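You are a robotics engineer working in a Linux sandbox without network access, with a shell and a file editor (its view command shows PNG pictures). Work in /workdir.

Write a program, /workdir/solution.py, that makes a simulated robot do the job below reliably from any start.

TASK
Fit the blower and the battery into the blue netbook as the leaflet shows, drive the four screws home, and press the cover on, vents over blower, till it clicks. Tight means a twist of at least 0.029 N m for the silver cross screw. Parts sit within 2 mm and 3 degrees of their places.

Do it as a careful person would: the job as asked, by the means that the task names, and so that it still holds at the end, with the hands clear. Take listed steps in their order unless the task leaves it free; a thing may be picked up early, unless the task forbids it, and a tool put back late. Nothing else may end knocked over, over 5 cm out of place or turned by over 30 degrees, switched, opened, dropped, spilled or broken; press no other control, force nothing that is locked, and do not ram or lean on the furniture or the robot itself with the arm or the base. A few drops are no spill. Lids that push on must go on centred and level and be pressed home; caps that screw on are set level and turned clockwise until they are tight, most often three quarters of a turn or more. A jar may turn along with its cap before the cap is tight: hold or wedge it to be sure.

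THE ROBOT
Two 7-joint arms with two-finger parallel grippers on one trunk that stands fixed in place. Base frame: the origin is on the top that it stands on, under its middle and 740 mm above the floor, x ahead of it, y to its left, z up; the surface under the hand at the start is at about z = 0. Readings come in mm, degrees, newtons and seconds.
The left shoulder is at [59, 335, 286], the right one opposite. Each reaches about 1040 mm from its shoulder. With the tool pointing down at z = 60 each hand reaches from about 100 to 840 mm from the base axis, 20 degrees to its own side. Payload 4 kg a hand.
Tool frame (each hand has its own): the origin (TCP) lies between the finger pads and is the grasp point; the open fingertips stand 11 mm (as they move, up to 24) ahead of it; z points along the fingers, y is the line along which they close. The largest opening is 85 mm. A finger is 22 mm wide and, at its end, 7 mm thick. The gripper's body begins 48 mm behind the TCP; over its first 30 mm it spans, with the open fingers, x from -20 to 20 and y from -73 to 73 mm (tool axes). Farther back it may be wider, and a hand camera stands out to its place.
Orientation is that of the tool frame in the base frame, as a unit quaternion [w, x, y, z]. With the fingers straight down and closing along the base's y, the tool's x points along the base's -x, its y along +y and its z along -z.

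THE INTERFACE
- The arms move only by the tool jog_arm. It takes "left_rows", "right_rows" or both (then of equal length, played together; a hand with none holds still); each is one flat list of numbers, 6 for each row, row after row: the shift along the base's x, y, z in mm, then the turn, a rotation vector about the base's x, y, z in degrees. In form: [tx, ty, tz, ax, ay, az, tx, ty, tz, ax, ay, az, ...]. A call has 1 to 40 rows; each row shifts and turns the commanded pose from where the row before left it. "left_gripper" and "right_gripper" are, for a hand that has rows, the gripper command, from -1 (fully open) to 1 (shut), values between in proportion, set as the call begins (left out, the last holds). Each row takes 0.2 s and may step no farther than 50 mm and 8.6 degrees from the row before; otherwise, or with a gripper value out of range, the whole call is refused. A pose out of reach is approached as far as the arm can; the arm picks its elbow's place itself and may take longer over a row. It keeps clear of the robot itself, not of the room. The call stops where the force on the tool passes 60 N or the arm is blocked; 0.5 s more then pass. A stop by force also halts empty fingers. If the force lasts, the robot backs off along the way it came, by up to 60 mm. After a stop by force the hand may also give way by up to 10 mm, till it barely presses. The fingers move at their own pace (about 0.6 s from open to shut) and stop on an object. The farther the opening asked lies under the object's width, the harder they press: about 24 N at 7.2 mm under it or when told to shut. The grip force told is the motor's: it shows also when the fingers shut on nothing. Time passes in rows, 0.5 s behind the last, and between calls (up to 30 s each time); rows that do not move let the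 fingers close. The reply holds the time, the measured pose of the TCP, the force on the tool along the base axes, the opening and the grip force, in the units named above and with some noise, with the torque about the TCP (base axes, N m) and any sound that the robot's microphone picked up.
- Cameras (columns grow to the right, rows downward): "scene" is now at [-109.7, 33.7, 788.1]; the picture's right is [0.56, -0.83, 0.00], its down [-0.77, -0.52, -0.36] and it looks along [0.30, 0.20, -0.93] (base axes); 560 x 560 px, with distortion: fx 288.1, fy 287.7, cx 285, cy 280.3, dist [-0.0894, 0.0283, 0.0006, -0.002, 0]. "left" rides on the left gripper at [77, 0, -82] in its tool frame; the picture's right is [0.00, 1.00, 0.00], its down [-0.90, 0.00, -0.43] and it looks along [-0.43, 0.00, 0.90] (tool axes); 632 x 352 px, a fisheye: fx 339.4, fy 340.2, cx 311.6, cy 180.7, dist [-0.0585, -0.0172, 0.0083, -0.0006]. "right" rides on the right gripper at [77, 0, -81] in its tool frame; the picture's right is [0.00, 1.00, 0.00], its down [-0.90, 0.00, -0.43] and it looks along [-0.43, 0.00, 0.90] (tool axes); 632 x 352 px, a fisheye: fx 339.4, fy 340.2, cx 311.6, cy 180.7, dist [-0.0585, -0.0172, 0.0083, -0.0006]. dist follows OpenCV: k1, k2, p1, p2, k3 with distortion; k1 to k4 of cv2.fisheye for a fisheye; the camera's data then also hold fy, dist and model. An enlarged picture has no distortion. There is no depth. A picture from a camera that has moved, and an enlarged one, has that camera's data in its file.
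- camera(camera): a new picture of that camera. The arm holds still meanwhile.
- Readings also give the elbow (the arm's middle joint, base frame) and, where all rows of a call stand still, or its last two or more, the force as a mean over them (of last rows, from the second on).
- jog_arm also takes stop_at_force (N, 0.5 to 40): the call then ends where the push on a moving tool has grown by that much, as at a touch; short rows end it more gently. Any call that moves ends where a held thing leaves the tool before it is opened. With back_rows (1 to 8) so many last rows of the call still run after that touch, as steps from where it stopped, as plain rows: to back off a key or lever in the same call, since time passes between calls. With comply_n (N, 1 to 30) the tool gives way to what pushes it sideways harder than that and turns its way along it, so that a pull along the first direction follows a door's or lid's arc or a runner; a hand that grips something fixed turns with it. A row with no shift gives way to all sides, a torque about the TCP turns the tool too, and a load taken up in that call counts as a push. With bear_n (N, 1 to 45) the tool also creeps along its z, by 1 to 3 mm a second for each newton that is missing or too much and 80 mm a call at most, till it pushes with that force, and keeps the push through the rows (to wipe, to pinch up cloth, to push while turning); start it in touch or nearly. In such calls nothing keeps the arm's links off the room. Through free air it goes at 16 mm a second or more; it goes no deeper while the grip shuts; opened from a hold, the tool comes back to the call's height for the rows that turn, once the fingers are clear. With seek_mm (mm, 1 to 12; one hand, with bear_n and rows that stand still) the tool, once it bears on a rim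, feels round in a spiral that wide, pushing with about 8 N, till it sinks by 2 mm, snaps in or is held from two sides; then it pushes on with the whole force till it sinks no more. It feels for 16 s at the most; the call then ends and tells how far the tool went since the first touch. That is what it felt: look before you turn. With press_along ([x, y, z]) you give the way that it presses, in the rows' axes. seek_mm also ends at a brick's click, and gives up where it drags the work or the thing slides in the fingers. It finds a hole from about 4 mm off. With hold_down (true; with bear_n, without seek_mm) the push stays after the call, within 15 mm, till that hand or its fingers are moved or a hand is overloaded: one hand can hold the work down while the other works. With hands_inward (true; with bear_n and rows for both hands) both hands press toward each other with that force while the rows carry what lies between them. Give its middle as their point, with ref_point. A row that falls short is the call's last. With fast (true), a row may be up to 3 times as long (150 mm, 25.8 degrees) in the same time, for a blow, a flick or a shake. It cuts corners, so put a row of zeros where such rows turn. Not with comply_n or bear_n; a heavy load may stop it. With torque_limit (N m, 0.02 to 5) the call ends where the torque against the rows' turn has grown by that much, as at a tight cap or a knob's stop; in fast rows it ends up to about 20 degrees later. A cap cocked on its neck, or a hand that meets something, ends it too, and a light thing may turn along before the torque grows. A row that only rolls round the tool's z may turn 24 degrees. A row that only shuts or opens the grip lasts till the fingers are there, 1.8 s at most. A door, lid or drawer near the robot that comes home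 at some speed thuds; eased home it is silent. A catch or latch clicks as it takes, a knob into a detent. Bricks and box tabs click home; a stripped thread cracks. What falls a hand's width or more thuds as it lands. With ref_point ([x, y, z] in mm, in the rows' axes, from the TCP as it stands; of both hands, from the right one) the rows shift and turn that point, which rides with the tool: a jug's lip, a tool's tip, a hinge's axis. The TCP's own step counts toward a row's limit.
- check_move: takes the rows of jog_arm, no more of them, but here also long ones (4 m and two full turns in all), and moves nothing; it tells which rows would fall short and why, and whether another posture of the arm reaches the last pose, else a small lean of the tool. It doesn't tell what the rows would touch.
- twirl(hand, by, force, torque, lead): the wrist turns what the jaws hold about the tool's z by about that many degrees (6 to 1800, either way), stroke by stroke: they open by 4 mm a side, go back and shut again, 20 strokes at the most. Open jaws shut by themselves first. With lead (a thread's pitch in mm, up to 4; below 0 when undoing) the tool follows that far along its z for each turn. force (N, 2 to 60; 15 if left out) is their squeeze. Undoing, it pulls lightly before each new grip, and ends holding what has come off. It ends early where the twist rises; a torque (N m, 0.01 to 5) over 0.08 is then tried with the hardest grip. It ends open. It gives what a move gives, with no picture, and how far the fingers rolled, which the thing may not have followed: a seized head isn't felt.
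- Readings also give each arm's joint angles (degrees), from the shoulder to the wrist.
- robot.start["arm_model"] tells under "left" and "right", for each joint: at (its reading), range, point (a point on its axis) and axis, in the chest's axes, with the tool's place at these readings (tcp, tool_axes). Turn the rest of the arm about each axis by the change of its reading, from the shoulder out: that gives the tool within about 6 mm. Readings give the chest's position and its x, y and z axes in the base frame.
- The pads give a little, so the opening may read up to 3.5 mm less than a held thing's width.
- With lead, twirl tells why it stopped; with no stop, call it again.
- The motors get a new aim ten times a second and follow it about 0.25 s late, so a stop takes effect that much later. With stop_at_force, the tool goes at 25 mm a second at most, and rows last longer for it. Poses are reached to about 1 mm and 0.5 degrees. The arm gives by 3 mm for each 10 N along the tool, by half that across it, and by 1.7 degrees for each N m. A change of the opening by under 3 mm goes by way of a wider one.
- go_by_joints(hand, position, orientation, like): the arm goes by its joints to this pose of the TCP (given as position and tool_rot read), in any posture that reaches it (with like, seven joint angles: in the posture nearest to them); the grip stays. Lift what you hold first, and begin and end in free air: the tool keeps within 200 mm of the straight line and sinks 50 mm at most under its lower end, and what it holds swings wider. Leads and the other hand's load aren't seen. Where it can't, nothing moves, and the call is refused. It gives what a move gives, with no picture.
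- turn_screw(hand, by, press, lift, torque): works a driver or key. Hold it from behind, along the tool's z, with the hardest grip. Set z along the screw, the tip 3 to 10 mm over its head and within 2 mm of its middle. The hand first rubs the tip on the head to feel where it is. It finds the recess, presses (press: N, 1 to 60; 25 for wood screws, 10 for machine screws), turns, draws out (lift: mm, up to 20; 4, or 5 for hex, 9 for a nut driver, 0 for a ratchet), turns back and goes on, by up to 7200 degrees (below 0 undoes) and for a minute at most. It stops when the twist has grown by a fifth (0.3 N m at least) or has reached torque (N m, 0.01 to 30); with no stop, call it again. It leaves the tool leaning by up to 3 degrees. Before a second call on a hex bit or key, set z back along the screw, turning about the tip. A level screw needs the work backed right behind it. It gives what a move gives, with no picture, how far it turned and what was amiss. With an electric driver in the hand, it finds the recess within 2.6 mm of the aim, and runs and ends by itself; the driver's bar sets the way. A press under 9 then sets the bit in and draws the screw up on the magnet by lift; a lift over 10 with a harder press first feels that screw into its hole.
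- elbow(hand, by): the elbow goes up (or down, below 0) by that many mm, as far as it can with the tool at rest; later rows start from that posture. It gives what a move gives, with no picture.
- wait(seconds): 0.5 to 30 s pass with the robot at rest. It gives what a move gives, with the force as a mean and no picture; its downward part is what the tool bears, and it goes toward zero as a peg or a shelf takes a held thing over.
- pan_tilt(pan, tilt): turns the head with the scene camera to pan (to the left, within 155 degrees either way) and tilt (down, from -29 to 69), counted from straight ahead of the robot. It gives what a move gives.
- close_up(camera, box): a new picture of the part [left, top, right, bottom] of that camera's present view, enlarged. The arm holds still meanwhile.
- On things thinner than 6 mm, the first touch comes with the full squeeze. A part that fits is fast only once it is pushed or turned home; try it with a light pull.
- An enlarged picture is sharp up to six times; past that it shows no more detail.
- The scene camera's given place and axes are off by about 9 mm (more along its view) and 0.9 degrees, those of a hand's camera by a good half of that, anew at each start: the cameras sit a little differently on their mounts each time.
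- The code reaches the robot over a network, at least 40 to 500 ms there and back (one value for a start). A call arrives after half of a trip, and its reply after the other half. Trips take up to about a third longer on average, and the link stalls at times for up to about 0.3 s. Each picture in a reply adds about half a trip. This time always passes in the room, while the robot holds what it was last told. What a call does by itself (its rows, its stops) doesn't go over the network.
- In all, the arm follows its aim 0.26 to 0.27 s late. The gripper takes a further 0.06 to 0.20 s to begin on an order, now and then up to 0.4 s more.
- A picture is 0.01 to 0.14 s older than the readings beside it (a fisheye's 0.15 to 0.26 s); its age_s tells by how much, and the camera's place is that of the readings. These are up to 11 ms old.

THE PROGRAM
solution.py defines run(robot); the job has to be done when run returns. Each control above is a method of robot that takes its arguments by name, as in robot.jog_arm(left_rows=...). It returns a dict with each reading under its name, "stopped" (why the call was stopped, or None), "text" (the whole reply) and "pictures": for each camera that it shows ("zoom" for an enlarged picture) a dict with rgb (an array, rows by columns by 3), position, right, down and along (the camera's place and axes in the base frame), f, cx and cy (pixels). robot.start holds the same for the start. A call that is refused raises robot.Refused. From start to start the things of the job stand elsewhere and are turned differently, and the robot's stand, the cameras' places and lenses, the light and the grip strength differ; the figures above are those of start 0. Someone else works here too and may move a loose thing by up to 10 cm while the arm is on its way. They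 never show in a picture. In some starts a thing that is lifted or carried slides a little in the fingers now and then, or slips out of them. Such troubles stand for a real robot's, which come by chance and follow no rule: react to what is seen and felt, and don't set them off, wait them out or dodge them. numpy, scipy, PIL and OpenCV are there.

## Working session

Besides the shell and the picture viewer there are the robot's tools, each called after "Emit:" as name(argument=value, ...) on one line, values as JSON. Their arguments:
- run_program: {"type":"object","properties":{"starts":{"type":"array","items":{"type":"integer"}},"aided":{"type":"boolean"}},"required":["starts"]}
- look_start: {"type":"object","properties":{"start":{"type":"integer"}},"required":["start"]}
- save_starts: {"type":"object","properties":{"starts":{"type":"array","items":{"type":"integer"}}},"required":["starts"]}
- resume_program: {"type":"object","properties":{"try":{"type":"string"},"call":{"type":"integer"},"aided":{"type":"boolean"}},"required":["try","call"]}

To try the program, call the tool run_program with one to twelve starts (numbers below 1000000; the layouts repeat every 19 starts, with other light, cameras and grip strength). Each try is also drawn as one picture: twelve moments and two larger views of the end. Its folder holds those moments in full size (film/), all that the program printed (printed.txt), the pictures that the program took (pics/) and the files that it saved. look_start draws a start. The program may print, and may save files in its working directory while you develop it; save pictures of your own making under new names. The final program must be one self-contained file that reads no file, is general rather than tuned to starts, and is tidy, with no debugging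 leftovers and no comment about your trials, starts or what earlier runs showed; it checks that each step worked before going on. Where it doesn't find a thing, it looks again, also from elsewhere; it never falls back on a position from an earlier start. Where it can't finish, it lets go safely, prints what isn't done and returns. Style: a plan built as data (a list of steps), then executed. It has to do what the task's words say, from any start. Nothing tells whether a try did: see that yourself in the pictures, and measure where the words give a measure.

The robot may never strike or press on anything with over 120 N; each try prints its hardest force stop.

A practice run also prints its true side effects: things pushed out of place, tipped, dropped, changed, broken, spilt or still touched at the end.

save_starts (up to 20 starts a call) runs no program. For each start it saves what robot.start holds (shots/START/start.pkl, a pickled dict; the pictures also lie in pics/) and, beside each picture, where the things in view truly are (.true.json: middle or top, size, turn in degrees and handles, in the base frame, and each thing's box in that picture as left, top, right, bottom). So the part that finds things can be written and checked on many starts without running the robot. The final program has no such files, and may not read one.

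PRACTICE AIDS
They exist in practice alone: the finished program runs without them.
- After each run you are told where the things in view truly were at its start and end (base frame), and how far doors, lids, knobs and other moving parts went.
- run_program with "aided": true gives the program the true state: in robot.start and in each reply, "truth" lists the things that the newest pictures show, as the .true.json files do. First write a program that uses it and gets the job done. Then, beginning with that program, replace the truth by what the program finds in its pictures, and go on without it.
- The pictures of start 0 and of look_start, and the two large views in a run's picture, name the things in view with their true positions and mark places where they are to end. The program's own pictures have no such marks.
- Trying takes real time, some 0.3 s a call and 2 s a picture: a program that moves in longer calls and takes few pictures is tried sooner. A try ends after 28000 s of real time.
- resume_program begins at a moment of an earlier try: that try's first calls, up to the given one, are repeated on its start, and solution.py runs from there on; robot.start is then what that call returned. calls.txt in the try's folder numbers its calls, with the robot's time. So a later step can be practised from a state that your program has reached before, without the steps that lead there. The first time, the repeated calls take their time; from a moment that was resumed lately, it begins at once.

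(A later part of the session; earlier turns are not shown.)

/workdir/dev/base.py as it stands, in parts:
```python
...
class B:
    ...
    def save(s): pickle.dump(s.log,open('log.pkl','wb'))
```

```bash
cd /workdir/dev; cat > data.py <<'EOF'
import glob,pickle,json,numpy as np
def survey(s):
    d=[x for x in glob.glob(f'/workdir/runs/02[345]_start{s}')][0]
    L,r,st=pickle.load(open(d+'/log.pkl','rb'))
    T=[]
    for src in [st.get('truth') or []]+[p.get('truth') or [] for p in L]:
        for t in src:
            if not any(t['name']==u['name'] and np.linalg.norm(np.subtract(t['centre'],u['centre']))<4 for u in T): T.append(t)
    return L,r,st,T
EOF
python3 - <<'EOF'
import sys; sys.path.insert(0,'/workdir/dev')
from data import *
from PIL import Image
L,r,st,T=survey(16)
B=[p for p in L if p['tag'] in('body','hand')]
print([(p['tag'],p['cam'],np.round(p['position']),p['f'],p.get('other')) for p in B])
W=Image.new('RGB',(632*3,632*2))
for k,p in enumerate(B[:6]): W.paste(Image.fromarray(p['rgb']),(632*(k%3),632*(k//3)))
W.save('/tmp/a.png')
for s in range(19):
    L,r,st,T=survey(s); print(s,[t['centre'] for t in T if t['name']=='silver cross screw'])
EOF
```

```text
[('body', 'left', array([330., 330., 450.]), 215.0, None), ('hand', 'scene', array([-100.,    0.,  788.]), 297.8, None), ('hand', 'scene', array([-100.,    0.,  788.]), 515.3, None), ('body', 'left', array([394., 240., 532.]), 215.0, ([330.0, -100.0, 420.1], [0.001, 1.0, 0.0, 0.0])), ('hand', 'scene', array([-100.,    0.,  788.]), 297.8, None), ('hand', 'scene', array([-100.,    0.,  788.]), 515.3, None), ('body', 'left', array([394., 240., 532.]), 215.0, ([329.8, -99.5, 419.8], [0.0, 0.706, 0.708, -0.001]))]
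0 [[131.0, 125.0, 6.0], [77.0, -204.0, 6.0], [241.0, -81.0, 6.0], [116.0, -67.0, 6.0]]
1 [[288.0, -37.0, 6.0], [431.0, -67.0, 6.0], [293.0, -134.0, 6.0], [372.0, -118.0, 6.0]]
2 [[93.0, 152.0, 6.0], [-1.0, 182.0, 6.0], [90.0, 190.0, 6.0], [387.0, 0.0, 6.0]]
3 [[78.0, -205.0, 6.0], [100.0, -46.0, 6.0], [206.0, -261.0, 6.0], [10.0, -190.0, 6.0]]
4 [[100.0, -38.0, 6.0], [5.0, 183.0, 6.0], [241.0, -38.0, 14.0], [245.0, 34.0, 6.0]]
5 [[29.0, 121.0, 6.0], [79.0, -38.0, 6.0], [193.0, -168.0, 6.0], [229.0, -154.0, 14.0]]
6 [[72.0, 105.0, 6.0], [64.0, -89.0, 6.0], [89.0, -116.0, 6.0], [65.0, 218.0, 6.0]]
7 [[148.0, -191.0, 6.0], [138.0, 288.0, 6.0], [157.0, 255.0, 6.0], [263.0, 37.0, 6.0]]
8 [[418.0, -94.0, 6.0], [147.0, 110.0, 6.0], [33.0, -94.0, 6.0], [21.0, 171.0, 6.0]]
9 [[293.0, -290.0, 6.0], [348.0, -266.0, 6.0], [219.0, -442.0, 6.0], [130.0, -159.0, 6.0]]
10 [[140.0, -233.0, 6.0], [145.0, 137.0, 6.0], [101.0, 13.0, 6.0], [28.0, 132.0, 6.0]]
11 [[307.0, -189.0, 6.0], [97.0, 78.0, 6.0], [225.0, -190.0, 6.0], [259.0, -194.0, 6.0]]
12 [[100.0, 222.0, 6.0], [144.0, 178.0, 6.0], [220.0, -222.0, 6.0], [251.0, -116.0, 6.0]]
13 [[221.0, -372.0, 6.0], [66.0, -106.0, 14.0], [194.0, -444.0, 6.0], [357.0, -407.0, 6.0]]
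14 [[116.0, -124.0, 6.0], [138.0, -73.0, 6.0], [126.0, 103.0, 6.0], [470.0, -119.0, 6.0]]
15 [[104.0, 154.0, 6.0], [8.0, 451.0, 6.0], [229.0, 139.0, 6.0], [21.0, 231.0, 6.0]]
16 [[272.0, -25.0, 6.0], [86.0, -129.0, 6.0], [112.0, 93.0, 6.0], [243.0, 18.0, 14.0]]
17 [[121.0, -11.0, 6.0], [144.0, -78.0, 6.0], [283.0, -131.0, 6.0], [123.0, 216.0, 6.0]]
18 [[230.0, -155.0, 6.0], [196.0, 26.0, 6.0], [-11.0, 70.0, 6.0], [79.0, 135.0, 6.0]]
```

View /tmp/a.png

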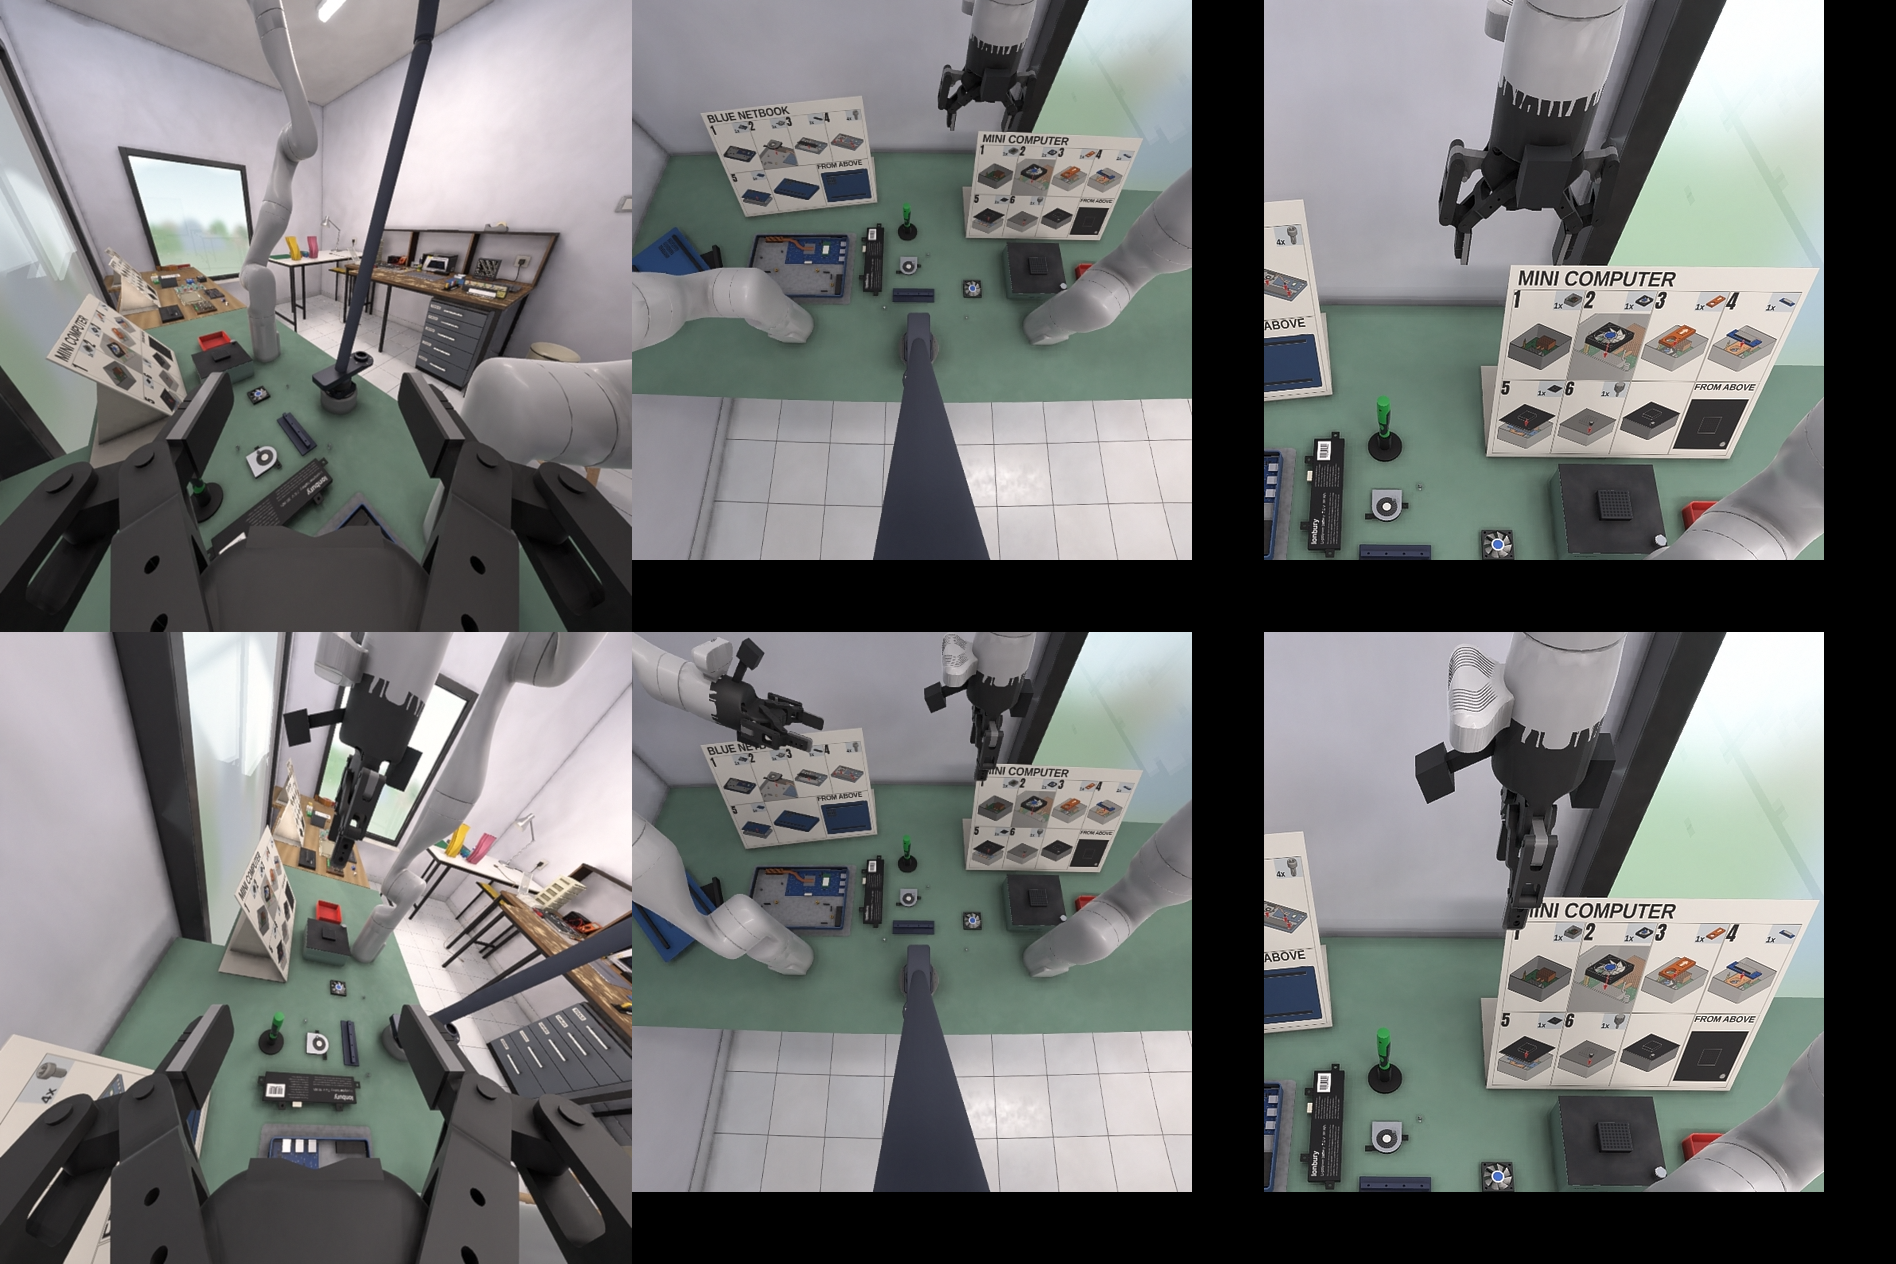

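```bash
cd /workdir; ls; ls dev; ls runs | tail -50; cat dev/base.py; cat dev/kin.py
```

```text
dev
mont.py
pics
runs
shots
solution.py
start0
tools_show.py
am3.py
base.py
data.py
e1.py
e10.py
e11.py
e12.py
e13.py
e14.py
e15.py
e16.py
e17.py
e18.py
e2.py
e3.py
e4.py
e5.py
e6.py
e7.py
e8.py
e9.py
kin.py
lm.py
pm.py
t1.py
t2.py
t3.py
t4.py
002_start3
003_start3
004_start3
005_start3
006_start3
007_start3
008_start3
009_start3
010_start3
011_start3
012_start3
013_start3
014_start3
015_start3
016_start3
017_start3
018_start3
019_start3
020_start3
021_start3
022_start3
023_start0
023_start13
023_start4
023_start6
024_start1
024_start10
024_start11
024_start12
024_start14
024_start15
024_start2
024_start3
024_start5
024_start7
024_start8
024_start9
025_start16
025_start17
025_start18
import numpy as np, json, pickle, cv2
from scipy.spatial.transform import Rotation as Rot
def rotv(v): return Rot.from_rotvec(np.radians(np.asarray(v,float))).as_matrix()
def vecof(R): return np.degrees(Rot.from_matrix(R).as_rotvec())
def qmat(q): return Rot.from_quat([q[1],q[2],q[3],q[0]]).as_matrix()
def quat(R):
    x,y,z,w=Rot.from_matrix(R).as_quat(); return [float(w),float(x),float(y),float(z)]
DOWN=np.diag([-1.,1,-1])
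def down(yaw=0,pitch=0,roll=0): return rotv([0,0,yaw])@DOWN@rotv([0,pitch,0])@rotv([roll,0,0])
def proj(p,P):
    d=np.array(P,float)-p['position']
    x,y,z=d@p['right'],d@p['down'],d@p['along']
    a,b=x/z,y/z
    s=1
    if 'dist' in p:
        k=p['dist']
        if p['model']=='fisheye':
            r=np.hypot(a,b);t=np.arctan(r);s=t*(1+k[0]*t**2+k[1]*t**4+k[2]*t**6+k[3]*t**8)/np.maximum(r,1e-9)
        else:
            r2=a*a+b*b;s=1+k[0]*r2+k[1]*r2*r2
    return np.stack([p['cx']+p['f']*a*s,p['cy']+p.get('fy',p['f'])*b*s],-1)
class B:
    def __init__(s,robot):
        s.robot=robot; s.r=robot.start; s.log=[]; s.truth=robot.start.get('truth',[])
    def do(s,name,**k):
        r=getattr(s.robot,name)(**k)
        if 'left_position' in r: s.r=r
        if r.get('truth'): s.truth=r['truth']
        return r
    def pose(s,h): return np.array(s.r[h+'_position']),qmat(s.r[h+'_tool_rot'])
    def move(s,h,p=None,R=None,step=40,grip=None,**k):
        p0,R0=s.pose(h)
        p=p0 if p is None else np.array(p,float); R=R0 if R is None else R
        d=p-p0; v=vecof(R@R0.T)
        n=int(max(1,np.ceil(np.linalg.norm(d)/step),np.ceil(np.linalg.norm(v)/8)))
        a={h+'_rows':[float(x) for x in list(np.r_[d,v]/n)*n]}
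        if grip is not None: a[h+'_gripper']=grip
        r=s.do('jog_arm',**a,**k)
        p1,R1=s.pose(h)
        print('move',h,np.round(p,1),'err',np.round(p1-p,1),np.round(vecof(R1@R.T),2),'q',r[h+'_joint angles'],r['stopped'] or '')
        return r
    def thing(s,n,i=0): return [t for t in s.truth if t['name']==n][i]
    def pic(s,cam,box=None,tag=''):
        r=s.do('camera',camera=cam) if box is None else s.do('close_up',camera=cam,box=[int(x) for x in box])
        p=dict(r['pictures'][cam if box is None else 'zoom']); p['cam']=cam; p['tag']=tag;p['box']=box
        if cam!='scene': p['tcp']=s.r[cam+'_position']; p['quat']=s.r[cam+'_tool_rot']
        p['truth']=r.get('truth')
        s.log.append(p); return p
    def save(s): pickle.dump(s.log,open('log.pkl','wb'))
class Kin:
    def __init__(s,m,chest):
        s.at=np.array(m['at']); s.lim=np.array(m['range'])
        s.pt=np.array(m['point'])+chest; s.ax=np.array(m['axis']); s.ax/=np.linalg.norm(s.ax,axis=1)[:,None]
        s.tcp=np.array(m['tcp'])+chest; s.R0=np.array(m['tool_axes']).T
        s.K=np.array([np.cross(np.eye(3),a) for a in s.ax])
    def fk(s,q):
        d=np.radians(np.atleast_2d(q)-s.at); n=len(d)
        R=np.tile(np.eye(3),(n,1,1)); t=np.zeros((n,3)); pts=[];axs=[]
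        for j in range(7):
            pts.append(R@s.pt[j]+t); axs.append(R@s.ax[j])
            Rj=np.eye(3)+np.sin(d[:,j])[:,None,None]*s.K[j]+(1-np.cos(d[:,j]))[:,None,None]*(s.K[j]@s.K[j])
            R=R@Rj; t=pts[-1]-R@s.pt[j]
        return R@s.tcp+t,R@s.R0,np.stack(pts,1),np.stack(axs,1)
    def solve(s,p,R,q,it=30,lift=0.0):
        q=np.array(q,float)
        for i in range(it):
            P,Q,pts,axs=s.fk(q)
            e=np.concatenate([(p-P)/300,Rot.from_matrix(R@Q.transpose(0,2,1)).as_rotvec()],1)
            J=np.concatenate([np.cross(axs,P[:,None]-pts)/300,axs],2).transpose(0,2,1)
            Ji=J.transpose(0,2,1)@np.linalg.inv(J@J.transpose(0,2,1)+1e-3*np.eye(6))
            dq=(Ji@e[...,None])[...,0]
            dq*=np.minimum(1,0.6/np.abs(dq).max(1,keepdims=True).clip(1e-9))
            q=q+np.degrees(dq); q=(q+180)%360-180; q[:,3]=np.clip(q[:,3],1,160)
        P,Q,pts,axs=s.fk(q)
        ok=(np.linalg.norm(P-p,axis=1)<0.5)&(Rot.from_matrix(R@Q.transpose(0,2,1)).magnitude()<0.003)
        return q,ok,pts
    def all(s,p,R,n=150):
        rng=np.random.default_rng(0)
        q,ok,pts=s.solve(np.array(p,float),R,rng.uniform(s.lim[:,0]*.8,s.lim[:,1]*.8,(n,7)))
        mar=np.minimum(q-s.lim[:,0],s.lim[:,1]-q)
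        ok&=mar.min(1)>0.5
        return q[ok],pts[ok],mar[ok]
    def best(s,p,R,now):
        q,pts,mar=s.all(p,R)
        if not len(q): return None
        c=-pts[:,3,2]/3+np.sum(np.clip(20-mar,0,None)**2,1)/8+np.abs(q-now).sum(1)*0.05
        return q[c.argmin()]
def kins(b):
    st=b.robot.start
    b.K={h:Kin(st['arm_model'][h],np.array(st['chest position'])) for h in('left','right')}
def go(b,h,p,R):
    now=np.array(b.r[h+'_joint angles']); q=b.K[h].best(p,R,now)
    if q is None: print('no ik',h,np.round(p)); return False
    t=b.r['t']
    try: b.do('go_by_joints',hand=h,position=[float(x) for x in p],orientation=quat(R),like=[float(x) for x in q])
    except b.robot.Refused as e: print('refused',h,np.round(p),np.round(q),e); return False
    p1,R1=b.pose(h)
    print('go',h,np.round(p),'err',np.round(p1-p,1),np.round(vecof(R1@R.T),1),'q',np.round(q),'dq',np.abs(np.array(b.r[h+'_joint angles'])-q).max().round(1),'dt',round(b.r['t']-t,1),b.r['stopped'] or '')
    return True
CAM=np.array([77,0,-81.5]); AL=np.array([-0.4315,0,0.902])
def lookat(b,h,P,dist,R): return go(b,h,np.array(P)-R@(CAM+AL*dist),R)
def zoom(b,h,z,tag,c=(312,176)):
    w=316/z; hh=min(w/2,c[1],351-c[1])
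    return b.pic(h,[c[0]-w,c[1]-hh,c[0]+w,c[1]+hh],tag)
def campic(b,h):
    p,R=b.pose(h); s=b.robot.start['pictures'][h]; d={k:v for k,v in s.items() if k!='rgb'}
    d.update(position=p+R@CAM,right=R[:,1],along=R@AL,down=np.cross(R@AL,R[:,1])); return d
def zoomat(b,h,P,z,tag):
    c=proj(campic(b,h),P)
    if not(20<c[0]<612 and 10<c[1]<342): return None
    w=min(316/z,c[0],631-c[0]); hh=min(w/2,c[1],351-c[1])
    return b.pic(h,[c[0]-w,c[1]-hh,c[0]+w,c[1]+hh],tag)
def tip(w): return 11+np.sqrt(57.15**2-(w/2-5.4)**2)-43.5
def gcmd(w): return float(np.clip(1-w/42.6,-1,1))
def fine(b,h,p,R):
    b.do('go_by_joints',hand=h,position=[float(x) for x in p],orientation=quat(R),like=b.r[h+'_joint angles'])
    p1,R1=b.pose(h); print('fine',np.round(p,1),'err',np.round(p1-p,1),np.round(vecof(R1@R.T),1),b.r['stopped'] or '')
def grip(b,h,w):
    b.do('jog_arm',**{h+'_rows':[0]*6,h+'_gripper':gcmd(w)}); print('grip',w,b.r[h+'_opening'],b.r[h+'_gripper_force'],b.r[h+'_contact_force'])
def extra(r): return [l for l in r['text'].split('\n') if not l.startswith(('t:','left','right','chest','head'))]
def touch(b,h,d,F,step=1):
    n=int(min(40,np.ceil(d/step)))
    r=b.do('jog_arm',**{h+'_rows':[0,0,-d/n,0,0,0]*n},stop_at_force=F)
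    print('touch',r[h+'_position'],r[h+'_contact_force'],r[h+'_torque'],[x[:60] for x in extra(r)])
def bear(b,h,F,n=10,**k):
    r=b.do('jog_arm',**{h+'_rows':[0]*6*n},bear_n=F,**k)
    print('bear',F,r[h+'_position'],r[h+'_contact_force'],r[h+'_torque'],r[h+'_opening'],extra(r))
def views(b,h,P,vs,z,tag):
    for yaw,pitch,d in vs:
        if lookat(b,h,P,d,down(yaw,pitch)):
            b.do('wait',seconds=0.5); zoom(b,h,z,tag)
def tr(b,*names):
    for t in b.truth:
        if any(n in t['name'] for n in names): print('  T',t['name'],t['centre'],t['yaw'],t['tilt'],t['foot_top_z'])
```

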